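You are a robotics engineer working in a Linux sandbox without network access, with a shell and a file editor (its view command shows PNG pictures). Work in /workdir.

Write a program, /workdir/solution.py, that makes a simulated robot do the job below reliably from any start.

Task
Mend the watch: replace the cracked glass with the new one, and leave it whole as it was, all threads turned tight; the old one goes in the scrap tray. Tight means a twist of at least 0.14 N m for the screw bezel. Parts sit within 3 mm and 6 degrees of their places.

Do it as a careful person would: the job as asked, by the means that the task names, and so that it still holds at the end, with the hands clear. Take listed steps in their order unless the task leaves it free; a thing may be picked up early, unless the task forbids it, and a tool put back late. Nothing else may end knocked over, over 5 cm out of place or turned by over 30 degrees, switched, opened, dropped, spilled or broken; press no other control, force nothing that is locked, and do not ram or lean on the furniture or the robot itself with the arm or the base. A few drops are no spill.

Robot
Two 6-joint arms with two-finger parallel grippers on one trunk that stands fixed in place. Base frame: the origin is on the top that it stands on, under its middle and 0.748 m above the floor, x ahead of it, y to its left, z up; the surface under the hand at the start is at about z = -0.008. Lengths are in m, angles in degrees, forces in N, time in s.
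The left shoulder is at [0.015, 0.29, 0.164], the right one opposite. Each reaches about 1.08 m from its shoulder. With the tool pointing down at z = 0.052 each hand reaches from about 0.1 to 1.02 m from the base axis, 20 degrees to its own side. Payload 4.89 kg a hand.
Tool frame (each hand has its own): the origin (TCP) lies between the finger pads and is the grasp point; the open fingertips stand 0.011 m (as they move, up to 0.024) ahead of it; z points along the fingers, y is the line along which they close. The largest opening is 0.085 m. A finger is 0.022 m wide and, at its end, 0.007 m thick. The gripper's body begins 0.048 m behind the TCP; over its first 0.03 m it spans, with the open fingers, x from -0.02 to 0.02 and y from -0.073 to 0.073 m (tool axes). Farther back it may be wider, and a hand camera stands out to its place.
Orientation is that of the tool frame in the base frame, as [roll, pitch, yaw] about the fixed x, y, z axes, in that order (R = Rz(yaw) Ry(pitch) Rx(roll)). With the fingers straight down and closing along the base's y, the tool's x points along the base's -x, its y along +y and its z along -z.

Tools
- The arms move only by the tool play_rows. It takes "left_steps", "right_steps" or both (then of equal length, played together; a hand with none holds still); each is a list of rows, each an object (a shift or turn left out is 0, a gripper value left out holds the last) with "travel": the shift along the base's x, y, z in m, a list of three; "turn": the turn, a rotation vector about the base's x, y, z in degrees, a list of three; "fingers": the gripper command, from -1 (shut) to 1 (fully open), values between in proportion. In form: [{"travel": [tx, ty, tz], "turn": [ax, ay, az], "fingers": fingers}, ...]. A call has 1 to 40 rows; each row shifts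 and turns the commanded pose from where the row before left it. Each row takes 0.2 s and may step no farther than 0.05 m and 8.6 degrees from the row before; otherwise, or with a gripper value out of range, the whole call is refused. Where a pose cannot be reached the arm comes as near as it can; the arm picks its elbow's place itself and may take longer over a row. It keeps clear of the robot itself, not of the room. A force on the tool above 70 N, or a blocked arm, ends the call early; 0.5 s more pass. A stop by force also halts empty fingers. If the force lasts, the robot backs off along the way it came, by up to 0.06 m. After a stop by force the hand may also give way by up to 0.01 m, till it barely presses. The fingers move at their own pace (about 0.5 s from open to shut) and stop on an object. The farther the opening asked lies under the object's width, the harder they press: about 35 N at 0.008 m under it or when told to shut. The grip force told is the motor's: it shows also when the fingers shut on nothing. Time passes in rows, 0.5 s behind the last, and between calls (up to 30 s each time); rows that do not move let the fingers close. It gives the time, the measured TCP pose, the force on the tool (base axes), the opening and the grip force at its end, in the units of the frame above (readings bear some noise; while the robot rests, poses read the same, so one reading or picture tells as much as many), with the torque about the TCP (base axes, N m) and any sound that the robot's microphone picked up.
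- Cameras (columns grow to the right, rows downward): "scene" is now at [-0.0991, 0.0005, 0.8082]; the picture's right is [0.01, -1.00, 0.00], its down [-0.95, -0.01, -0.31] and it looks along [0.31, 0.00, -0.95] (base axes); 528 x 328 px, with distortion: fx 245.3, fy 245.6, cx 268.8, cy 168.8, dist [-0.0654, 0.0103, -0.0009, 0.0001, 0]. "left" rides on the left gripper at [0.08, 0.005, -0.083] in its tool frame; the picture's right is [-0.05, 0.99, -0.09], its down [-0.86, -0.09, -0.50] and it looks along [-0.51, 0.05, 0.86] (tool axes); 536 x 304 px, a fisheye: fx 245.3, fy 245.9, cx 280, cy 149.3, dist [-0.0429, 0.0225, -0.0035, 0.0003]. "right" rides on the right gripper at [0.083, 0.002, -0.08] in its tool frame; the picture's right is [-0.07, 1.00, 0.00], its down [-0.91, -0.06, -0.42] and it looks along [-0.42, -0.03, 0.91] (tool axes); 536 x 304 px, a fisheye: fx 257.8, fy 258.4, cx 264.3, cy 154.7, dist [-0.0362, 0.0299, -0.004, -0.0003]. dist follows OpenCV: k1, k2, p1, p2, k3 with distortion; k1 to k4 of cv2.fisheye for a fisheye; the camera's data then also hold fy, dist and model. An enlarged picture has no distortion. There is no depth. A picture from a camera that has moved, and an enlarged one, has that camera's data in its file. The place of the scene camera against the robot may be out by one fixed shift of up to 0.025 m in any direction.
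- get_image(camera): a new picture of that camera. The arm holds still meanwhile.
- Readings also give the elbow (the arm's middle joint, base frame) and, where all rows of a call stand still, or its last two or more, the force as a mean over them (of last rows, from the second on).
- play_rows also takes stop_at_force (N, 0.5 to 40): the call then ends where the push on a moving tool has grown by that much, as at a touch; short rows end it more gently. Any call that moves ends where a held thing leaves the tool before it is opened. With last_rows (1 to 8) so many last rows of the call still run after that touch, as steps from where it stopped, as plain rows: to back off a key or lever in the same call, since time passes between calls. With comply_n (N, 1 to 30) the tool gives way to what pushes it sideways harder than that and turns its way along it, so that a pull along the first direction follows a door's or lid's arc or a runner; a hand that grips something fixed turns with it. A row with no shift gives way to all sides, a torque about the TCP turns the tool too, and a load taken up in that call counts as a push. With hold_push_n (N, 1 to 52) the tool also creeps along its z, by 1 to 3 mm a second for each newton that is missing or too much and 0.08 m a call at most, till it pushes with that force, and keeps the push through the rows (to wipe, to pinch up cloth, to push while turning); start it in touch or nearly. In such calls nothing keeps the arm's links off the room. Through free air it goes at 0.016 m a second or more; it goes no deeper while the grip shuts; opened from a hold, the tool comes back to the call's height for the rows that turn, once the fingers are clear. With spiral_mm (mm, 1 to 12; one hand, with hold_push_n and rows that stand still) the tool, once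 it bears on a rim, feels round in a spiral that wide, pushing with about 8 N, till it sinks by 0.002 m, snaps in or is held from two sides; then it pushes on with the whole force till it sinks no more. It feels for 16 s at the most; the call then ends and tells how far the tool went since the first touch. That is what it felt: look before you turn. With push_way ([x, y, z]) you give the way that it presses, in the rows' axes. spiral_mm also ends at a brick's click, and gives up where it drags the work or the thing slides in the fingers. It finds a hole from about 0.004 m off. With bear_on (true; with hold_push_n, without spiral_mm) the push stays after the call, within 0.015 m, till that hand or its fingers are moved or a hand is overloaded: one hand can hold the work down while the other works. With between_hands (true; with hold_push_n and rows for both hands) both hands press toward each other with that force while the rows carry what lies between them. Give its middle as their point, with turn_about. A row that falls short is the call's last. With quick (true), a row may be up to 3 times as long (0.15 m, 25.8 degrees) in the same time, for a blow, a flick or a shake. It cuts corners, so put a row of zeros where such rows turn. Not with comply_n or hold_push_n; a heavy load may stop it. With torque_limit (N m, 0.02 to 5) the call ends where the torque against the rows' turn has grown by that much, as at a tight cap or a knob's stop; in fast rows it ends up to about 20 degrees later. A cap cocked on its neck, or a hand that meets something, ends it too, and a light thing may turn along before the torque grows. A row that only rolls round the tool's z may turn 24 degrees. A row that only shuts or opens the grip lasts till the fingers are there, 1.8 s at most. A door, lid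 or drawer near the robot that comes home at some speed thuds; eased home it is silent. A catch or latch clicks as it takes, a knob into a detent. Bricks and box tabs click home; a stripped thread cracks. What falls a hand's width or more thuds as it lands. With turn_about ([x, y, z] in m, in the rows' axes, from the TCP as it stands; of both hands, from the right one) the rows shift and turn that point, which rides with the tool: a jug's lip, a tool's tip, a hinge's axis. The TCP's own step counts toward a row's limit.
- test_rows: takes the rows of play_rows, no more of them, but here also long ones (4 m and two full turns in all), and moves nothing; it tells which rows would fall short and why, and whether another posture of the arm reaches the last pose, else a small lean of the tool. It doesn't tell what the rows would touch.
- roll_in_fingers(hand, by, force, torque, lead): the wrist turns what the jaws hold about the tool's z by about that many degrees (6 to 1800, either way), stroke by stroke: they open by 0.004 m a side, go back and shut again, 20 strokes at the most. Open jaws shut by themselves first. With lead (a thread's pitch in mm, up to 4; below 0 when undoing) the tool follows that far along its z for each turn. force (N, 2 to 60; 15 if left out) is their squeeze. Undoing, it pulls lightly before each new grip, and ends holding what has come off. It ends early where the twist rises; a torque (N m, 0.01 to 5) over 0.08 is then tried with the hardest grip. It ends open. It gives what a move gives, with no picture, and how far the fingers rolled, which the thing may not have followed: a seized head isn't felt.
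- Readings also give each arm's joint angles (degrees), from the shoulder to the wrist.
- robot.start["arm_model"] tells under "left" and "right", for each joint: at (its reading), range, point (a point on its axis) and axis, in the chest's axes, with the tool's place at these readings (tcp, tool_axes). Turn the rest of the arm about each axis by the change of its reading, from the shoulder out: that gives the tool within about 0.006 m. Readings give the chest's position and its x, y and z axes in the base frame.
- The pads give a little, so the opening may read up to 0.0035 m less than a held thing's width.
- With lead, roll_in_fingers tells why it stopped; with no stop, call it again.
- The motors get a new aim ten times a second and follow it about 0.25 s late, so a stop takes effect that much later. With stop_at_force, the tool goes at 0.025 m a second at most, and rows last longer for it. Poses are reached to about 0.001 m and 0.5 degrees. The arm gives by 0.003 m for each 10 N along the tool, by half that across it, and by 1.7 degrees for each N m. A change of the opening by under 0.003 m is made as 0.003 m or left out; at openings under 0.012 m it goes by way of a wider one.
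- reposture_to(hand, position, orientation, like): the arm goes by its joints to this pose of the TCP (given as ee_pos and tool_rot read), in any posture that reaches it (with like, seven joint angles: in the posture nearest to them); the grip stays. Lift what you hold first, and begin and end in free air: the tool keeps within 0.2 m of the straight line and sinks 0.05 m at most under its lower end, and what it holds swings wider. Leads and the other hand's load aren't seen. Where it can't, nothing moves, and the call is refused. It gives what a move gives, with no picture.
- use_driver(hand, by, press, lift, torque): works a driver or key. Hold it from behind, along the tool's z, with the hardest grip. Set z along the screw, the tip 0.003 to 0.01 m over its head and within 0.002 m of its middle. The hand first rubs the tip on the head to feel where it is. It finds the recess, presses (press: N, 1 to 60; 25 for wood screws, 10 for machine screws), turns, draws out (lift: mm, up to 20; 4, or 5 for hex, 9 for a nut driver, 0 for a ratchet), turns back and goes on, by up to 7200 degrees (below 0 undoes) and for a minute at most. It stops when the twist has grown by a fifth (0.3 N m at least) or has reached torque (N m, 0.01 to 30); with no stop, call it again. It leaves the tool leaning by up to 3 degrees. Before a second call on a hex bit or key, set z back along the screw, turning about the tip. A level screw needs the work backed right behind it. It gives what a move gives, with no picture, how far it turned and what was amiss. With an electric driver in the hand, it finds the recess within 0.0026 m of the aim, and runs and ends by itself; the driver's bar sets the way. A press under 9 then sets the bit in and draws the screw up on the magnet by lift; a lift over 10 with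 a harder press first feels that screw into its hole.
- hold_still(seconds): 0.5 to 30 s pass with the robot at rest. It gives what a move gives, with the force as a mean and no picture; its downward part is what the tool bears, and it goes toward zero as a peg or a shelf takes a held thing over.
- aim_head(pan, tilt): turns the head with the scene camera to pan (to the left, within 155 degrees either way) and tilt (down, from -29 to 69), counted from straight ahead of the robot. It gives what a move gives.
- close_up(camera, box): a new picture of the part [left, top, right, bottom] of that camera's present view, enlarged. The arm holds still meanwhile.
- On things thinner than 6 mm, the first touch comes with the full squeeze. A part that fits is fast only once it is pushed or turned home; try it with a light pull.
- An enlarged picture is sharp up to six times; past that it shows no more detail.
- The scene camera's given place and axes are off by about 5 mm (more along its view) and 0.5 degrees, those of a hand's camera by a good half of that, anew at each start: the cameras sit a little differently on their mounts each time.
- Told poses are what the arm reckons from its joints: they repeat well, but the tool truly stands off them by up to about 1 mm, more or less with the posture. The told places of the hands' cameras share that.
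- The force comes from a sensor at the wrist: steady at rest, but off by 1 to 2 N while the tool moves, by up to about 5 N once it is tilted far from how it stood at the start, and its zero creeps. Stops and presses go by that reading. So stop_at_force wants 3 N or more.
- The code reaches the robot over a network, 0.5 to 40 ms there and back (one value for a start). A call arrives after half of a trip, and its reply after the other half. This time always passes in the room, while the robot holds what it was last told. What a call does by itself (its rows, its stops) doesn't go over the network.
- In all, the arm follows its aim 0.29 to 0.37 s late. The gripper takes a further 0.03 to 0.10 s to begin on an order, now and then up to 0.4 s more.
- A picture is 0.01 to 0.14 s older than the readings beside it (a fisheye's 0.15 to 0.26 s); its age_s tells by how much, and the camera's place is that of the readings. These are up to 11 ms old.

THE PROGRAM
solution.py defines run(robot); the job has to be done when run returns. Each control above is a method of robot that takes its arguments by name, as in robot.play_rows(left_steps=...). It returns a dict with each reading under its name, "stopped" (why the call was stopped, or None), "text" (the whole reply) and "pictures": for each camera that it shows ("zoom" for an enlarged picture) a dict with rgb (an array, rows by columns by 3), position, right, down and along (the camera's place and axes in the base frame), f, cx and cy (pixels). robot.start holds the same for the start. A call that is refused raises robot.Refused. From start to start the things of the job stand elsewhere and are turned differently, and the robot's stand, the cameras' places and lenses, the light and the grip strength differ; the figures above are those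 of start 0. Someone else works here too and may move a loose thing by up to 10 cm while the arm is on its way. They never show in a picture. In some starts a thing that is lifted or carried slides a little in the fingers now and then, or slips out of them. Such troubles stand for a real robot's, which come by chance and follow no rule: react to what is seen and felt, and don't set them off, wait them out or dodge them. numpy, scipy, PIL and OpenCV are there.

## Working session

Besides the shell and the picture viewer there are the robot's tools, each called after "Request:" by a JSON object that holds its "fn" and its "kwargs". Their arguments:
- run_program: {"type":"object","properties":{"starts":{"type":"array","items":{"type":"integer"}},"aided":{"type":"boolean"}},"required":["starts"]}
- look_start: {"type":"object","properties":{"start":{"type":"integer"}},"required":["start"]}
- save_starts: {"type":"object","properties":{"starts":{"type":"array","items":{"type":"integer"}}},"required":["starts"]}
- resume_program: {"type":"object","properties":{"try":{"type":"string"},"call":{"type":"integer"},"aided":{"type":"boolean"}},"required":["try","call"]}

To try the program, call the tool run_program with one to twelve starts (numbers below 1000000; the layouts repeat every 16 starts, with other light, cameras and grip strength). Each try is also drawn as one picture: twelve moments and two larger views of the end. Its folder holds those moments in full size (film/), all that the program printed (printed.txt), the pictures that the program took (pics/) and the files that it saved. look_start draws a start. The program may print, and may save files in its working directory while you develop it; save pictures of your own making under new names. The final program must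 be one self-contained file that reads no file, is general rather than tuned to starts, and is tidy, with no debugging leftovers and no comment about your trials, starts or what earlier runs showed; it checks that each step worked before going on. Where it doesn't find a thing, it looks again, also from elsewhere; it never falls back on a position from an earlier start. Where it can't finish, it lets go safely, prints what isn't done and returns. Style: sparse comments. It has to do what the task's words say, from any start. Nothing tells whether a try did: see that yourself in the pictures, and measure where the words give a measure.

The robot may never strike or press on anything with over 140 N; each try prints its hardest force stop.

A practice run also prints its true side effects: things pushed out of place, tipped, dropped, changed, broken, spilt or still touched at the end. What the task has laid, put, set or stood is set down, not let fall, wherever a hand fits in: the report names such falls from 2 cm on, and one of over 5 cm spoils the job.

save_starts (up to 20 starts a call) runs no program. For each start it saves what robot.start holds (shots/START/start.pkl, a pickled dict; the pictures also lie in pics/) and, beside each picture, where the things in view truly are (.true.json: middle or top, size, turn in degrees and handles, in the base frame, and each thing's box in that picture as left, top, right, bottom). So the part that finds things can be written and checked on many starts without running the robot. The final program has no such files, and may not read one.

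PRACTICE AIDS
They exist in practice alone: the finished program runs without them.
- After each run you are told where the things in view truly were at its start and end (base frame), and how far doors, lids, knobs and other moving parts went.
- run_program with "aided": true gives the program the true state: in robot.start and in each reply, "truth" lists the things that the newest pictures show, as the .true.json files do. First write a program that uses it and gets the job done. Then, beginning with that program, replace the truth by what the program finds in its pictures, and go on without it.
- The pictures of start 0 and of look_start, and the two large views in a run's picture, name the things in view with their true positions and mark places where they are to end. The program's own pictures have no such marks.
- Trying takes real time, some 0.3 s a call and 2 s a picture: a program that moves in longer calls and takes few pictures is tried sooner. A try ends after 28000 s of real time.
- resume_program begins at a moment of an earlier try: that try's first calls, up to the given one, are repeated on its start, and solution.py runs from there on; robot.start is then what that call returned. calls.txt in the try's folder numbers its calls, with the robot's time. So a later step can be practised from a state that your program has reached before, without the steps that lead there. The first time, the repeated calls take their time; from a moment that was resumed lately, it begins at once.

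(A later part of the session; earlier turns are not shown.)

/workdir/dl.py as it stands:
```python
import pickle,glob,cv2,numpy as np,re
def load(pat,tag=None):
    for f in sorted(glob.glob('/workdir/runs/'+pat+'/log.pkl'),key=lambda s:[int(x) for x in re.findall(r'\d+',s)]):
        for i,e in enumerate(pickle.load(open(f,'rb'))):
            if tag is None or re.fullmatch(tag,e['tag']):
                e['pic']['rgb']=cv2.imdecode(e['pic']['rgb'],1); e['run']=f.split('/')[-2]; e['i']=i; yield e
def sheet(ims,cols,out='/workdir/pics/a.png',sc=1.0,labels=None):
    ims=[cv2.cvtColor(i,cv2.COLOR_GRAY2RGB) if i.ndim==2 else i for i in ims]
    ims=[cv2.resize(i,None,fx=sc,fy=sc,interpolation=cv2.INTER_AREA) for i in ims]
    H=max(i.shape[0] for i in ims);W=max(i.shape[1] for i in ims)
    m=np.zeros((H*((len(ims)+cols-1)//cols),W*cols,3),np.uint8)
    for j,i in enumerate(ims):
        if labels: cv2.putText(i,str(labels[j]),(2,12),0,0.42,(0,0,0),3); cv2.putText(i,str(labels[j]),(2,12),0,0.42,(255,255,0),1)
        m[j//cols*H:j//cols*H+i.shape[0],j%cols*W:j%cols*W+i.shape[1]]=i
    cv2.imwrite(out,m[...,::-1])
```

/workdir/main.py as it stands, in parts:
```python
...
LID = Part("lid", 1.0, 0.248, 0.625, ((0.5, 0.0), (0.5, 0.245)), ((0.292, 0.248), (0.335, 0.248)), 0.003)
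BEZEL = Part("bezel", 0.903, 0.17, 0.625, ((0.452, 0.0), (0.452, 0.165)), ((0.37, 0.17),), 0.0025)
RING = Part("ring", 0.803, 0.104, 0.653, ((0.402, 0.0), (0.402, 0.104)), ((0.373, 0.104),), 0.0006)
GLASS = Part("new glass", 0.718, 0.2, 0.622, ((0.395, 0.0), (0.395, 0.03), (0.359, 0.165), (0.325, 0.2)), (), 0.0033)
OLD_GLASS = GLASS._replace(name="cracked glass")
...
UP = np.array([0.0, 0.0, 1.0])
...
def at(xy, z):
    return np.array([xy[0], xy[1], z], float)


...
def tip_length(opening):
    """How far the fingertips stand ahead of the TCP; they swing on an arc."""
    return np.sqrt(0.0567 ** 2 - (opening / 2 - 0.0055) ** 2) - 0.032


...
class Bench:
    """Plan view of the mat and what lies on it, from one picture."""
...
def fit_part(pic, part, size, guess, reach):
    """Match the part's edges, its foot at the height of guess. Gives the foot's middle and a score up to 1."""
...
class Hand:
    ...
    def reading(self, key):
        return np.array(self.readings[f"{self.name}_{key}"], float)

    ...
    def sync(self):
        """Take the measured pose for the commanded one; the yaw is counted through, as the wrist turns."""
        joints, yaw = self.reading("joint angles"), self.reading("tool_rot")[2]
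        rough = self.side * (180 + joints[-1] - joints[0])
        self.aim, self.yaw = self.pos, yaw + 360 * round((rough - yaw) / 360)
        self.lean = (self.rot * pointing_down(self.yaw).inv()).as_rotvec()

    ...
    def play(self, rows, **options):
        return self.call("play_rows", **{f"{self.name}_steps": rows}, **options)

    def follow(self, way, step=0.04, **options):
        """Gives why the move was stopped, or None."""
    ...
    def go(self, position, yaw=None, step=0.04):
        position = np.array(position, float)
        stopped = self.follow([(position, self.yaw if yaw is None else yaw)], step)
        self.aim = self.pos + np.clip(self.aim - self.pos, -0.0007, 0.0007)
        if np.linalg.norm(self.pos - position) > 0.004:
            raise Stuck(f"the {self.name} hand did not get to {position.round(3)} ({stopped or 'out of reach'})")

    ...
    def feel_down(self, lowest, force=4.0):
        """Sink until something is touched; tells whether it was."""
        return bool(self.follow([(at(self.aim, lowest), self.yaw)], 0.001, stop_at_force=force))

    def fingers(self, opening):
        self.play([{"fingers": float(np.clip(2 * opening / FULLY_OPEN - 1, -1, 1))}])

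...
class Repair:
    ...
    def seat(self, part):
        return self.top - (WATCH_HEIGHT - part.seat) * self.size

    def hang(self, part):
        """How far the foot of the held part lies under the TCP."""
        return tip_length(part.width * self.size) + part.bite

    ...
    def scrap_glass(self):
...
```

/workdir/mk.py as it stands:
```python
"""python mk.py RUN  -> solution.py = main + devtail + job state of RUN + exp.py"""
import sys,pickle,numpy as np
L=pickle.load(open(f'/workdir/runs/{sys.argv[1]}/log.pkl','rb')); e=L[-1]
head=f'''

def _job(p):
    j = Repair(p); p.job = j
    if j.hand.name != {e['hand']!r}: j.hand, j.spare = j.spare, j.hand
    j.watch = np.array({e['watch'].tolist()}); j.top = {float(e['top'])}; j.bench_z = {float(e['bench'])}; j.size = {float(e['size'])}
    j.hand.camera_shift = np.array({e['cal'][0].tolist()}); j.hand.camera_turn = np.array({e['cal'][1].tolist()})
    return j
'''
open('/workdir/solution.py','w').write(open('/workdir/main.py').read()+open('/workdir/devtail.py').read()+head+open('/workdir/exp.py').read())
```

Request:
{"fn": "resume_program", "kwargs": {"try": "031_start2", "call": 194, "aided": true}}

```text
start 2: the program ran to its end; ended at 380 s after 54 calls; force stops 0; side effects: hunter glass is still touched; picture: runs/033_start2/film.png
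truly, at the start (base frame, m): new glass middle [0.11, -0.012, 0.005], turned 168.0 degrees; sealing ring middle [0.164, 0.111, 0.038], turned -88.0 degrees; watch lid middle [0.164, 0.111, 0.04], turned -88.0 degrees; cracked glass middle [0.164, 0.111, 0.039], turned -88.0 degrees; scrap tray top [0.184, -0.187, 0.003], turned -105.0 degrees; leaflet middle [0.432, 0.18, 0.138], turned -105.0 degrees
truly, at the end (base frame, m): new glass middle [0.164, 0.109, 0.046], turned 168.0 degrees; sealing ring middle [0.061, 0.152, 0.002], turned -56.0 degrees; screw bezel middle [0.246, 0.2, 0.004], turned 92.0 degrees; watch lid middle [0.206, -0.023, 0.006], turned -88.0 degrees; cracked glass middle [0.175, -0.197, 0.009], turned -79.0 degrees; scrap tray top [0.184, -0.187, 0.003], turned -105.0 degrees; leaflet middle [0.432, 0.18, 0.138], turned -105.0 degrees; scrap tray middle [0.184, -0.187, 0.009], turned -105.0 degrees; white frame middle [0.296, -0.929, 0.019], turned -88.0 degrees; lens rest middle [0.404, -0.926, 0.009], turned -88.0 degrees; frame rest middle [0.294, -0.93, 0.006], turned -88.0 degrees
0 0 [0.3 0.1 0.8] [ 0.5 -0.2  0.7] [0.033, 0.044] 0
0 0.7 [ 0.5 -0.1  0.9] [0.1 0.6 0.6] [0.033, 0.044] 0
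0 1.4 [ 1.  -0.   3.3] [0.7 0.6 0.2] [0.035, 0.047] 2
0 2.1 [ 2.2 -0.   2.4] [0.6 0.1 1.4] [0.033, 0.048] 5
0 3 [ 2.6 -0.2  2.8] [0.4 0.4 0.8] [0.033, 0.049] 6
0 -0.7 [-0.1  0.1  2.3] [0.6 0.7 0.3] [0.034, 0.047] 2
0 -1.4 [-1.   0.3  4.3] [ 0.2  0.  -0.2] [0.037, 0.048] 1
0 -2.1 [-2.4 -0.2  4.9] [0.3 0.  0.6] [0.037, 0.049] 1
0 -3 [-3.2 -0.3  4.4] [0.  0.  0.4] [0.036, 0.049] 2
1 0 [ 0.6 -0.4  0.2] [0.4 0.3 0.7] [0.033, 0.044] 0
1 0.7 [-0.1  0.7  3.1] [ 0.6 -0.7  0.3] [0.036, 0.047] 0
1 1.4 [0.2 1.3 3.6] [ 0.  -0.4  0.6] [0.037, 0.048] 0
1 2.1 [-0.2  2.5  4.4] [0.5 0.2 0.9] [0.038, 0.049] 0
1 3 [0.3 3.4 4.5] [1.1 0.1 0.4] [0.037, 0.049] 1
1 -0.7 [-0.2 -0.3  2.6] [0.8 1.7 0.5] [0.036, 0.047] 0
1 -1.4 [-0.4 -1.2  3.7] [0.5 1.1 0.8] [0.037, 0.048] 0
1 -2.1 [ 0.1 -3.3  4.5] [0.1 0.6 0.8] [0.037, 0.049] 0
1 -3 [ 0.3 -2.4  4.3] [0.4 0.2 0.7] [0.038, 0.049] 0
```

```bash
cd /workdir && cat > exp.py <<'EOF'
def _experiment(p):
    j = _job(p); h = j.hand
    z = j.seat(GLASS) + j.hang(GLASS); w = GLASS.width*j.size
    c = j.watch + [0.0005, -0.00015]
    def T():
        t = p.truth['new glass']; return t['foot_top_z'], t['tilt']
    def txt(r): return [l[:150] for l in r['text'].split('\n') if not l.startswith(('clock','left','right','chest','head','truth'))]
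    offs = [(1,0),(-2,0),(0,1.2),(0,-2.2),(1.5,1.5)]
    for mode in ('release','spiral','comply','rub'):
        for o in offs:
            h.go(at(c+np.array(o)/1e3, z+0.007), step=0.004)
            h.feel_down(z-0.004, 3.5); a = T(); t0 = p.st['clock']; info = ''
            if mode == 'release':
                h.fingers(w+0.012); b = T()
                h.go(at(c, z+0.0005), step=0.004); h.fingers(w-0.006)
            elif mode == 'spiral':
                info = txt(h.play([{}]*3, hold_push_n=8, spiral_mm=3)); b = T()
            elif mode == 'comply':
                info = txt(h.play([{}]*12, hold_push_n=10, comply_n=1)); b = T()
            else:
                pts = [r*np.array([np.cos(a_), np.sin(a_), 0]) for r, a_ in zip(np.linspace(0, 0.003, 33), np.linspace(0, 6*np.pi, 33))]
                info = txt(h.play([{'travel': d.tolist()} for d in np.diff(pts+[np.zeros(3)], axis=0)], hold_push_n=4)); b = T()
            print(mode, o, a, b, ((h.pos-at(c,z))*1e3).round(1), h.reading('force'), round(p.st['clock']-t0,1), info)
            h.sync()
            for _ in range(2): h.follow([(at(h.aim, z+0.008), 0)], 0.004); h.sync()
EOF
python mk.py 031_start2
```

```text
(no output)
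```

Request:
{"fn": "resume_program", "kwargs": {"try": "031_start2", "call": 194, "aided": true}}

```text
start 2: the program ran to its end; ended at 521 s after 110 calls; force stops 0; side effects: hunter glass is still touched; picture: runs/034_start2/film.png
truly, at the start (base frame, m): new glass middle [0.11, -0.012, 0.005], turned 168.0 degrees; sealing ring middle [0.164, 0.111, 0.038], turned -88.0 degrees; watch lid middle [0.164, 0.111, 0.04], turned -88.0 degrees; cracked glass middle [0.164, 0.111, 0.039], turned -88.0 degrees; scrap tray top [0.184, -0.187, 0.003], turned -105.0 degrees; leaflet middle [0.432, 0.18, 0.138], turned -105.0 degrees
truly, at the end (base frame, m): new glass middle [0.165, 0.113, 0.048], turned 167.0 degrees; sealing ring middle [0.061, 0.152, 0.002], turned -56.0 degrees; screw bezel middle [0.246, 0.2, 0.004], turned 92.0 degrees; watch lid middle [0.206, -0.023, 0.006], turned -88.0 degrees; cracked glass middle [0.175, -0.197, 0.009], turned -79.0 degrees; scrap tray top [0.184, -0.187, 0.003], turned -105.0 degrees; leaflet middle [0.432, 0.18, 0.138], turned -105.0 degrees; scrap tray middle [0.184, -0.187, 0.009], turned -105.0 degrees; white frame middle [0.296, -0.929, 0.019], turned -88.0 degrees; lens rest middle [0.404, -0.926, 0.009], turned -88.0 degrees; frame rest middle [0.294, -0.93, 0.006], turned -88.0 degrees
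1.5, 1.5) ([0.036, 0.048], 1) ([0.033, 0.044], 0) [-0.2  0.8  0.6] [0.6 0.  0.9] 3.6 
spiral (1, 0) ([0.033, 0.048], 4) ([0.033, 0.044], 0) [ 1.   0.5 -1.7] [-0.2  0.2  0. ] 9.6 ['the left tool went since the first touch: [-0.0002, 0.0003, -0.0038]', 'stopped in row 3 (left hand): it sank and bears again, or is held from two sides; the commanded pose is now the measured one']
spiral (-2, 0) ([0.035, 0.047], 1) ([0.033, 0.044], 0) [ 0.5  0.7 -1.6] [-0.4 -0.3  0.9] 5.2 ['the left tool went since the first touch: [0.0012, 0.001, -0.0001]', 'stopped in row 3 (left hand): it sank and bears again, or is held from two sides; the commanded pose is now the measured one']
spiral (0, 1.2) ([0.033, 0.045], 0) ([0.033, 0.044], 0) [ 0.8 -0.4 -1.9] [0.1 1.2 1.2] 9.1 ['the left tool went since the first touch: [0.0007, -0.0007, -0.0001]', 'stopped in row 3 (left hand): it sank and bears again, or is held from two sides; the commanded pose is now the measured one']
spiral (0, -2.2) ([0.037, 0.049], 0) ([0.033, 0.044], 0) [-0.9  0.4 -1.6] [0.7 0.  1.1] 8.4 ['the left tool went since the first touch: [-0.0013, 0.003, -0.004]', 'stopped in row 3 (left hand): it sank and bears again, or is held from two sides; the commanded pose is now the measured one']
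spiral (1.5, 1.5) ([0.036, 0.048], 1) ([0.033, 0.044], 0) [-0.5 -0.4 -1.4] [-0.2  1.2  1. ] 7.4 ['the left tool went since the first touch: [-0.0016, -0.001, -0.0021]', 'stopped in row 3 (left hand): it sank and bears again, or is held from two sides; the commanded pose is now the measured one']
comply (1, 0) ([0.036, 0.048], 1) ([0.033, 0.044], 0) [ 0.6  0.1 -1.6] [ 0.8 -0.9  8.3] 3.1 []
comply (-2, 0) ([0.036, 0.048], 1) ([0.033, 0.044], 0) [-0.3 -0.4 -1.7] [ 1.   2.3 12.2] 3.0 []
comply (0, 1.2) ([0.033, 0.044], 0) ([0.033, 0.044], 0) [ 0.3  0.2 -1.7] [1.4 0.  7.3] 3.1 []
comply (0, -2.2) ([0.037, 0.049], 0) ([0.033, 0.045], 0) [ 0.3 -0.6 -1.6] [-2.1  0.   9.4] 3.0 []
comply (1.5, 1.5) ([0.036, 0.047], 0) ([0.033, 0.044], 0) [ 0.2  0.5 -1.7] [-2.2  2.4 13.5] 3.1 []
rub (1, 0) ([0.035, 0.047], 1) ([0.033, 0.044], 0) [ 0.8  0.3 -1.8] [-3.1  1.2  2.5] 7.3 []
rub (-2, 0) ([0.036, 0.048], 1) ([0.033, 0.044], 0) [-0.3  0.  -1.4] [ 3.3 -0.5  2.7] 7.2 []
rub (0, 1.2) ([0.034, 0.046], 0) ([0.033, 0.045], 0) [ 0.7  0.3 -1.4] [-1.7 -2.   3.4] 7.3 []
rub (0, -2.2) ([0.038, 0.049], 0) ([0.037, 0.048], 1) [ 0.3 -1.8  2.4] [0.6 3.2 2.2] 7.2 []
rub (1.5, 1.5) ([0.037, 0.049], 0) ([0.033, 0.044], 0) [ 0.9  0.5 -1.6] [-6.8 -4.4  4. ] 7.3 []
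```

```bash
cd /workdir && head -5 runs/034_start2/printed.txt; grep "hold_push_n': 10" -A3 runs/034_start2/trace.txt | cut -c1-220 | head -12
```

```text
release (1, 0) ([0.035, 0.048], 2) ([0.033, 0.044], 0) [0.  0.5 1.3] [0.3 0.  0.7] 2.9 
release (-2, 0) ([0.036, 0.049], 3) ([0.033, 0.044], 0) [0.4 0.7 0.7] [0.3 0.  0.6] 3.1 
release (0, 1.2) ([0.033, 0.045], 0) ([0.033, 0.044], 0) [-0.7  0.   1. ] [0.7 0.1 0.7] 3.0 
release (0, -2.2) ([0.037, 0.049], 1) ([0.033, 0.044], 0) [ 0.9 -0.1  0.3] [0.4 0.  0.4] 3.8 
release (1.5, 1.5) ([0.036, 0.048], 1) ([0.033, 0.044], 0) [-0.2  0.8  0.6] [0.6 0.  0.9] 3.6 
63  play {'hold_push_n': 10, 'comply_n': 1} t423 l [165.2, 111.1, 57.3] [179.9, -0.1, 0.0] F [0.8, -0.9, 8.3] Tz 0.0 op 39.2 17.8  
        > new glass [164, 111, 39] 0 165.0
64  play  t424 l [164.6, 111.9, 64.0] [179.9, 0.0, 0.1] F [0.4, 0.6, 0.2] Tz -0.01 op 39.2 18.2  
        > new glass [164, 112, 46] 0 165.0
--
68  play {'hold_push_n': 10, 'comply_n': 1} t432 l [164.3, 110.6, 57.2] [-180.0, -0.6, -0.5] F [1.0, 2.3, 12.2] Tz -0.01 op 39.2 18.3  
        > new glass [164, 111, 39] 0 165.0
69  play  t433 l [163.8, 111.2, 62.9] [-179.6, 0.1, 0.0] F [0.4, 0.5, -0.2] Tz -0.01 op 39.2 18.3  
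        > new glass [163, 111, 45] 1 165.0
--
73  play {'hold_push_n': 10, 'comply_n': 1} t440 l [164.9, 111.2, 57.2] [179.9, -0.3, 0.1] F [1.4, 0.0, 7.3] Tz -0.04 op 39.2 18.2  
        > new glass [164, 111, 39] 0 165.0
```

```bash
cd /workdir && cat > t5.py <<'EOF'
from dl import *
E=[e for e in load('031_*') if re.fullmatch('scrap_glass(/survey)?:(left|right)',e['tag'])]
sheet([e['pic']['rgb'] for e in E],3,sc=0.85,labels=[e['run'][4:]+' '+e['tag'][:12] for e in E])
E=[e for e in load('031_start[27]') if re.fullmatch('fit_.*/insert/(pick|carry):zoom',e['tag'])]
sheet([e['pic']['rgb'] for e in E],8,'pics/b.png',sc=0.33,labels=[e['run'][4:]+' '+e['tag'][:12] for e in E])
EOF
python t5.py
```

```text
(no output)
```

View /workdir/pics/a.png

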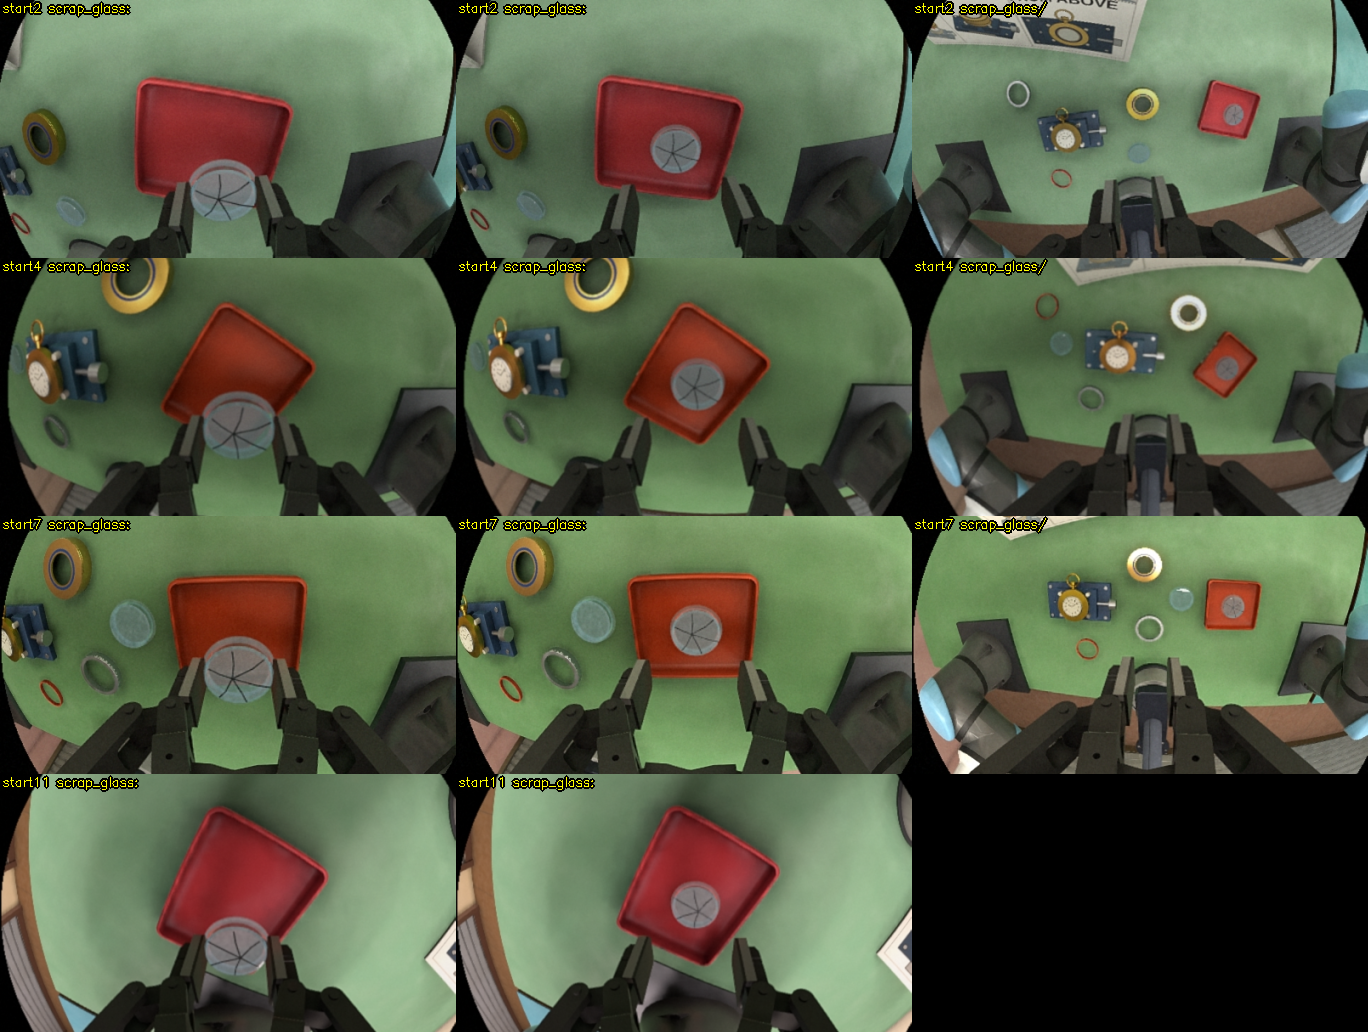

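View /workdir/pics/b.png

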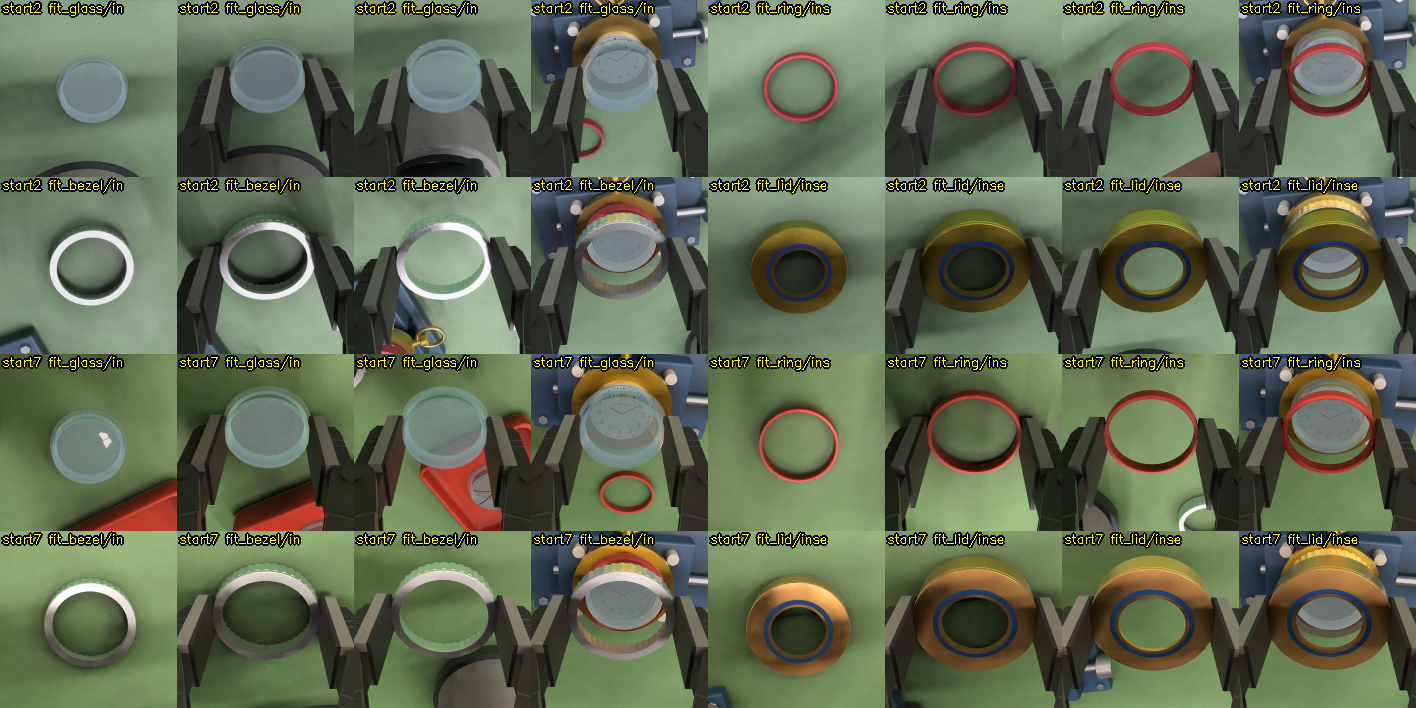

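```bash
cd /workdir && cat >> dl.py <<'EOF'
from scipy.spatial.transform import Rotation
def cal(e):
    rot=Rotation.from_euler('xyz',e['rot'],degrees=True); pic=e['pic']
    turn=Rotation.from_rotvec(rot.apply(e['cal'][1]))
    return dict(pic,position=pic['position']+rot.apply(e['cal'][0]),**{a:turn.apply(pic[a]) for a in ('right','down','along')})
TN={'lid':'watch lid','bezel':'screw bezel','ring':'sealing ring','new glass':'new glass','cracked glass':'cracked glass'}
EOF
cat > t6.py <<'EOF'
from dl import *
from main import *
P={p.name:p for p in (LID,BEZEL,RING,GLASS,OLD_GLASS)}
last=None
for e in load('031_*','.*(pick|carry):zoom'):
    part=P[e['part']]; pic=cal(e); s=e['size']
    if (e['run'],e['tag'][:10])!=last: print(); print(e['run'][4:],e['tag'][:10],end=' '); last=(e['run'],e['tag'][:10])
    if e['op']>0.08:
        t=e['truth'][TN[part.name]]; g=at(t['centre'],e['bench'])
    else: g=e['pos']-UP*(tip_length(part.width*s)+part.bite)
    f,sc=fit_part(pic,part,s,g,0.01)
    d=Rotation.from_euler('z',-e['rot'][2],degrees=True).apply(f-g)
    print('|','mat' if e['op']>0.08 else 'hand',(d[:2]*1e3).round(1),round(float(sc),2),end=' ')
EOF
python t6.py
```

```text
start2 remove_lid | hand [-0.5  0. ] 0.86 | hand [-0.2  0.2] 0.87 
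start2 remove_bez | hand [1.3 0.3] 0.57 | hand [1.2 0.2] 0.58 
start2 remove_rin | hand [-0.7  0. ] 0.72 | hand [-1.   0.2] 0.75 
start2 scrap_glas | hand [-0.7  0.2] 0.57 | hand [-0.2  0.5] 0.68 
start2 fit_glass/ | mat [ 0.2 -0.5] 0.66 | hand [ 0.2 -0. ] 0.58 | hand [0.7 0.2] 0.58 | hand [0.5 0.2] 0.6 
start2 fit_ring/i | mat [ 1.4 -0. ] 0.8 | hand [-0.1  0.2] 0.74 | hand [-0.1  0.2] 0.77 | hand [-0.2  0. ] 0.75 
start2 fit_bezel/ | mat [ 1.1 -0.2] 0.7 | hand [1.2 0.1] 0.61 | hand [ 0.5 -0.1] 0.6 | hand [ 1.2 -0. ] 0.5 
start2 fit_lid/in | mat [ 0.5 -0.2] 0.88 | hand [0.2 0.2] 0.85 | hand [0.  0.2] 0.85 | hand [0.  0.2] 0.83 
start4 remove_lid | hand [0.7 0.2] 0.79 | hand [ 0.2 -0. ] 0.83 
start4 remove_bez | hand [1.  0.1] 0.58 | hand [ 0.5 -0. ] 0.64 
start4 remove_rin | hand [-0.  -0.2] 0.73 | hand [ 0.2 -0. ] 0.77 
start4 scrap_glas | hand [-0.   0.2] 0.65 | hand [0.5 0. ] 0.72 
start4 fit_glass/ | mat [ 0.4 -0.6] 0.68 | hand [0. 0.] 0.65 | hand [ 0.3 -0.2] 0.54 | hand [ 0.7 -0.2] 0.67 
start4 fit_ring/i | mat [-0.2 -0.5] 0.85 | hand [0.5 0.2] 0.77 | hand [ 0.5 -0. ] 0.79 | hand [ 0.5 -0.2] 0.74 
start4 fit_bezel/ | mat [ 0.8 -0.4] 0.72 | hand [1.2 0.4] 0.61 | hand [1.1 0.1] 0.62 | hand [0.7 0.2] 0.59 
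start4 fit_lid/in | mat [-0.3  0.2] 0.88 | hand [ 0.1 -0.4] 0.84 | hand [ 0.5 -0.1] 0.82 | hand [1.2 0.2] 0.77 
start7 remove_lid | hand [0.5 0. ] 0.78 | hand [0.5 0.2] 0.82 
start7 remove_bez | hand [1.1 0.1] 0.58 | hand [ 1.4 -0.5] 0.58 
start7 remove_rin | hand [0.2 0.2] 0.75 | hand [1. 0.] 0.78 
start7 scrap_glas | hand [-0.2  0. ] 0.65 | hand [-0.2  0.2] 0.75 
start7 fit_glass/ | mat [-1.   0.3] 0.75 | hand [ 1.2 -0.1] 0.69 | hand [1.5 0.3] 0.68 | hand [ 1.4 -0.2] 0.7 
start7 fit_ring/i | mat [-0.5  0.7] 0.85 | hand [0.5 0.2] 0.79 | hand [0.7 0.2] 0.81 | hand [0.5 0.2] 0.75 
start7 fit_bezel/ | mat [ 0.1 -0.2] 0.7 | hand [0. 0.] 0.63 | hand [-0.1  0.2] 0.66 | hand [-0.2 -0.2] 0.62 
start7 fit_lid/in | mat [ 0.1 -1.4] 0.85 | hand [0.6 0.4] 0.83 | hand [0.5 0.1] 0.83 | hand [0.7 0. ] 0.8 
start11 remove_lid | hand [-0.7 -0.2] 0.82 | hand [-0.5  0. ] 0.84 
start11 remove_bez | hand [ 1.7 -0.1] 0.66 | hand [ 1.  -0.5] 0.63 
start11 remove_rin | hand [-0.5 -0.2] 0.72 | hand [-0.5 -0.2] 0.76 
start11 scrap_glas | hand [-1.2  0.2] 0.54 | hand [-0.9 -0.1] 0.69 
```

```bash
cd /workdir && cat > t7.py <<'EOF'
from dl import *
from main import *
P={p.name:p for p in (LID,BEZEL,RING,GLASS,OLD_GLASS)}
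ims=[]
for e in load('031_*','scrap_glass/survey:(left|right)'):
    b=Bench(cal(e),e['bench']+0.006); s=e['size']
    t=b.tone
    ims.append(np.hstack([np.clip(128+200*t,0,255).astype(np.uint8), np.repeat((b.mat*255).astype(np.uint8)[...,None],3,-1)])[40:200])
    for part in P.values():
        c=e['truth'][TN[part.name]]['centre']; r=np.linalg.norm(b.points[...,:2]-c[:2],axis=-1); R=part.outline[0][0]*s
        band=(r>0.8*R)&(r<1.0*R); mid=r<0.45*R
        print(e['run'],part.name,'band',t[band].mean(0).round(2),(~b.mat)[band].mean().round(2),'mid',t[mid].mean(0).round(2),(~b.mat)[mid].mean().round(2))
sheet(ims,1,sc=1.6)
for e in load('031_*','scrap_glass(/survey)?:(left|right)'):
    b=Bench(cal(e),e['bench']+0.018)
    red = ndimage.binary_opening(b.seen & (b.tone[..., 0] > 0.45), np.ones((4, 4)))
    labels, count = ndimage.label(red); blob = labels == 1 + np.bincount(labels.ravel())[1:].argmax()
    c,sz,a=cv2.minAreaRect(b.points[blob][:, :2].astype(np.float32)); t=e['truth']['scrap tray']
    print(e['run'],e['tag'],((np.array(c)-t.get('centre',t.get('top'))[:2])*1e3).round(1),np.round(sz,3),round(a),t['yaw']%90,t['size'])
EOF
python t7.py
```

```text
031_start2 lid band [ 0.24 -0.38  0.21] 1.0 mid [ 0.09  0.04 -0.36] 0.97
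031_start2 bezel band [0.13 0.16 0.28] 1.0 mid [-0.   -0.01 -0.04] 0.0
031_start2 ring band [ 0.28  0.03 -0.11] 0.99 mid [-0.01 -0.   -0.03] 0.0
031_start2 new glass band [-0.02  0.12 -0.03] 0.91 mid [-0.02  0.16 -0.03] 1.0
031_start2 cracked glass band [0.46 0.25 0.04] 1.0 mid [0.25 0.24 0.08] 1.0
031_start4 lid band [0.17 0.29 0.79] 1.0 mid [ 0.2   0.01 -0.21] 1.0
031_start4 bezel band [0.16 0.21 0.09] 1.0 mid [-0.   -0.   -0.04] 0.0
031_start4 ring band [ 0.35  0.01 -0.18] 0.99 mid [-0.01 -0.01  0.01] 0.0
031_start4 new glass band [-0.    0.2   0.15] 1.0 mid [0.02 0.25 0.15] 1.0
031_start4 cracked glass band [0.47 0.31 0.16] 1.0 mid [0.27 0.35 0.16] 1.0
031_start7 lid band [0.27 0.11 0.49] 1.0 mid [ 0.13  0.03 -0.25] 1.0
031_start7 bezel band [0.18 0.26 0.3 ] 1.0 mid [-0.01 -0.   -0.02] 0.0
031_start7 ring band [ 0.44 -0.03 -0.16] 1.0 mid [-0.02 -0.01 -0.03] 0.0
031_start7 new glass band [0.01 0.23 0.18] 1.0 mid [0.02 0.3  0.17] 1.0
031_start7 cracked glass band [0.52 0.28 0.1 ] 1.0 mid [0.3  0.36 0.14] 1.0
031_start2 scrap_glass:left [ 2.2 -0.1] [0.112 0.097] 76 75.0 [0.111, 0.095, 0.018]
031_start2 scrap_glass:left [ 1.7 -0.8] [0.113 0.097] 75 75.0 [0.111, 0.095, 0.018]
031_start2 scrap_glass/survey:left [1.6 2.9] [0.116 0.097] 75 75.0 [0.111, 0.095, 0.018]
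031_start4 scrap_glass:left [ 1.4 -0.3] [0.089 0.107] 56 56.0 [0.107, 0.088, 0.018]
031_start4 scrap_glass:left [0.5 0.1] [0.089 0.108] 56 56.0 [0.107, 0.088, 0.018]
031_start4 scrap_glass/survey:left [-218.  396.] [0.07  0.284] 0 56.0 [0.107, 0.088, 0.018]
031_start7 scrap_glass:left [-234.  432.] [0.22  0.078] 90 1.0 [0.103, 0.094, 0.017]
031_start7 scrap_glass:left [-235.  433.] [0.218 0.076] 90 1.0 [0.103, 0.094, 0.017]
031_start7 scrap_glass/survey:left [-242.  415.] [0.062 0.254] 0 1.0 [0.103, 0.094, 0.017]
031_start11 scrap_glass:right [ 1. -1.] [0.118 0.096] 90 1.0 [0.117, 0.097, 0.019]
031_start11 scrap_glass:right [ 0. -1.] [0.118 0.098] 90 1.0 [0.117, 0.097, 0.019]
```

View /workdir/pics/a.png

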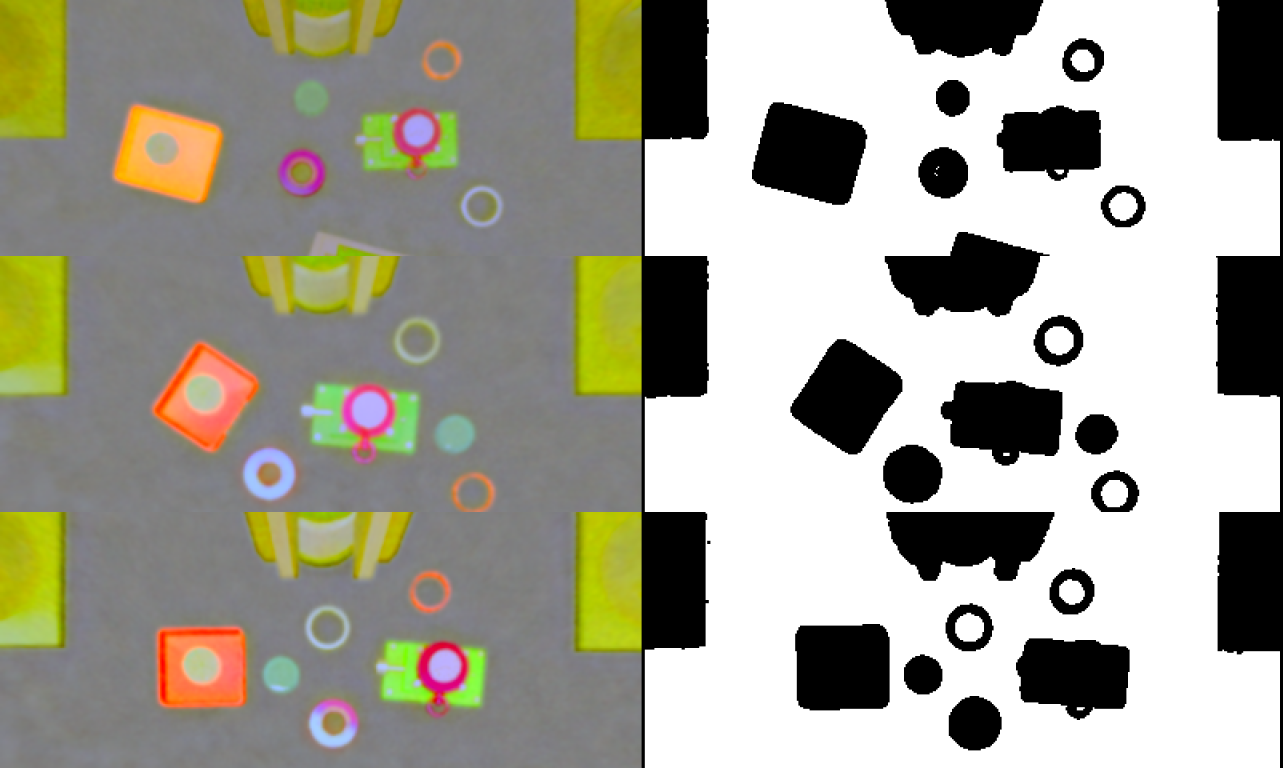

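```bash
cd /workdir && python - <<'EOF'
from dl import *
E=list(load('025_start0'))
print(E[-1]['truth']['screw bezel']); print(E[-1]['truth']['new glass'])
EOF
grep -B8 -A4 "held thing left" runs/025_start0/trace.txt | cut -c1-260 | head -30; grep "remove_bezel" runs/031_start2/trace.txt | cut -c1-250 | sed -n 5,12p;  grep "remove_ring" runs/031_start2/trace.txt | cut -c1-200 | sed -n 5,22p
```

```text
{'name': 'screw bezel', 'centre': [0.097, 0.059, 0.046], 'size': [0.051, 0.051, 0.009], 'yaw': 11.0, 'tilt': 0, 'foot_top_z': [0.042, 0.051]}
{'name': 'new glass', 'centre': [0.167, 0.01, -0.003], 'size': [0.044, 0.044, 0.011], 'yaw': -59.0, 'tilt': 0, 'foot_top_z': [-0.008, 0.003]}
        > screw bezel [97, 59, 33] 0 -170.0
85 remove_bezel roll {'by': -1080, 'force': 30, 'lead': -1.0} t199 l [96.8, 58.6, 59.2] [178.9, 0.0, -89.8] F [-0.3, 0.0, -0.6] Tz 0.01 op 49.7 34.2 STOP ['fingers rolled: -180.0', 'strokes: 2', 'stopped: it has come off its thread and is still held']
        > screw bezel [97, 59, 39] 1 11.0
86 remove_bezel play  t201 l [96.7, 58.8, 69.1] [179.8, 0.0, -89.8] F [-0.2, 0.3, -0.8] Tz -0.01 op 49.7 34.2  
        > screw bezel [97, 59, 49] 0 11.0
87 remove_bezel/park/carry play  t202 l [96.8, 58.8, 66.4] [179.8, 0.0, -89.8] F [0.3, 0.3, -0.5] Tz 0.01 op 49.7 35.2  
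        > screw bezel [97, 59, 46] 0 11.0
89 remove_bezel/park/carry close_up
91 remove_bezel/park/carry/travel play  t205 l [123.1, 41.9, 66.9] [179.6, 0.1, -145.2] F [-0.1, 0.0, 0.2] Tz -0.01 op 0.0 26.9 STOP ['stopped in row 8 (left hand): the held thing left the tool; the commanded pose is now the measured one']
        > screw bezel [121, 29, 22] 45 -14.0
        > sealing ring [96, 59, 31] 0 -84.0
        > cracked glass [96, 60, 32] 0 -84.0
watch [0.09651743 0.05918484] top 0.03968540340383777 bench -0.00911459659616223 size 0.05626076306929615
83 remove_bezel/grasp play  t100 l [164.1, 111.2, 56.9] [-179.9, 0.1, 0.2] F [0.8, 3.2, 1.3] Tz 0.0 op 49.7 27.6  
84 remove_bezel roll {'by': -1080, 'force': 30, 'lead': -1.0} t170 l [163.6, 111.2, 59.7] [-179.4, -0.6, -80.2] F [-0.1, 0.0, 0.2] Tz -0.01 op 73.4 0.1  ['fingers rolled: -1000.0', 'strokes: 6']
85 remove_bezel roll {'by': -1080, 'force': 30, 'lead': -1.0} t188 l [163.7, 111.6, 64.9] [-179.5, -0.6, -80.1] F [0.9, 0.7, -0.6] Tz -0.01 op 49.7 30.9 STOP ['fingers rolled: -180.0', 'strokes: 2', 'stopped: it has come off its thread and is still h
86 remove_bezel play  t190 l [163.9, 111.7, 75.1] [-180.0, 0.3, -80.1] F [0.1, 0.2, -0.5] Tz -0.02 op 49.7 30.8  
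87 remove_bezel/park/carry play  t190 l [164.0, 111.6, 72.7] [179.9, 0.3, -80.1] F [0.3, -0.5, -0.1] Tz -0.01 op 49.7 30.8  
89 remove_bezel/park/carry close_up
91 remove_bezel/park/carry/travel play  t199 l [246.0, 200.3, 72.9] [179.9, 0.1, 0.0] F [-0.1, -0.3, -0.6] Tz 0.0 op 49.7 30.4  
93 remove_bezel/park/carry close_up
104 remove_ring play  t216 l [164.9, 110.0, 57.5] [179.9, 0.1, 0.1] F [0.7, 0.6, 0.8] Tz 0.02 op 51.5 0.1  
105 remove_ring/sway play  t222 l [164.7, 110.8, 57.1] [179.9, 0.1, 0.1] F [0.8, 0.3, -0.4] Tz -0.01 op 51.5 0.0  
107 remove_ring/lift_ring close_up
108 remove_ring/lift_ring play  t224 l [164.8, 110.8, 57.1] [179.9, 0.1, 0.1] F [1.1, 0.5, 0.2] Tz -0.01 op 44.3 0.2  
109 remove_ring/lift_ring play  t225 l [164.8, 110.8, 57.1] [179.9, 0.1, 0.1] F [0.8, 0.2, 0.4] Tz -0.01 op 50.4 0.1  
110 remove_ring/lift_ring play  t226 l [164.8, 110.8, 57.1] [179.9, 0.1, 0.1] F [1.2, 0.3, -0.1] Tz -0.01 op 43.6 0.2  
111 remove_ring/lift_ring play  t227 l [164.8, 110.8, 57.1] [179.9, 0.1, 0.1] F [0.9, 0.5, -0.2] Tz -0.01 op 50.4 0.0  
112 remove_ring/lift_ring play  t228 l [164.8, 110.8, 57.1] [179.9, 0.1, 0.1] F [0.9, 0.6, 0.2] Tz 0.0 op 43.6 0.1  
113 remove_ring/lift_ring play  t229 l [164.8, 110.8, 57.1] [179.9, 0.1, 0.1] F [1.0, 0.5, 0.0] Tz 0.0 op 50.4 0.1  
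114 remove_ring/lift_ring play  t230 l [164.8, 110.8, 57.1] [179.9, 0.1, 0.1] F [1.2, 0.5, -0.2] Tz -0.01 op 43.6 0.2  
115 remove_ring/lift_ring play  t231 l [164.8, 110.8, 57.1] [179.9, 0.1, 0.1] F [0.8, 0.9, 0.2] Tz -0.01 op 50.4 0.2  
116 remove_ring/lift_ring play  t232 l [164.8, 110.8, 57.1] [179.9, 0.1, 0.1] F [1.0, 0.5, -0.4] Tz -0.01 op 43.2 2.4  
117 remove_ring/lift_ring/sway play  t235 l [165.1, 110.7, 58.1] [179.9, 0.1, 0.1] F [0.0, 0.1, 0.0] Tz 0.01 op 43.2 1.7  
118 remove_ring/lift_ring play  t237 l [164.7, 110.9, 62.3] [179.9, 0.1, 0.1] F [0.2, -0.2, 0.1] Tz 0.01 op 43.2 2.3  
120 remove_ring/lift_ring close_up
121 remove_ring/lift_ring play  t240 l [164.5, 110.9, 71.0] [179.9, 0.1, 0.1] F [0.5, 0.3, -0.4] Tz -0.01 op 43.2 1.8  
123 remove_ring/lift_ring close_up
124 remove_ring/lift_ring play  t243 l [164.4, 111.0, 70.9] [179.9, 0.1, 0.1] F [0.4, 0.7, -0.4] Tz -0.01 op 43.2 17.7  
```

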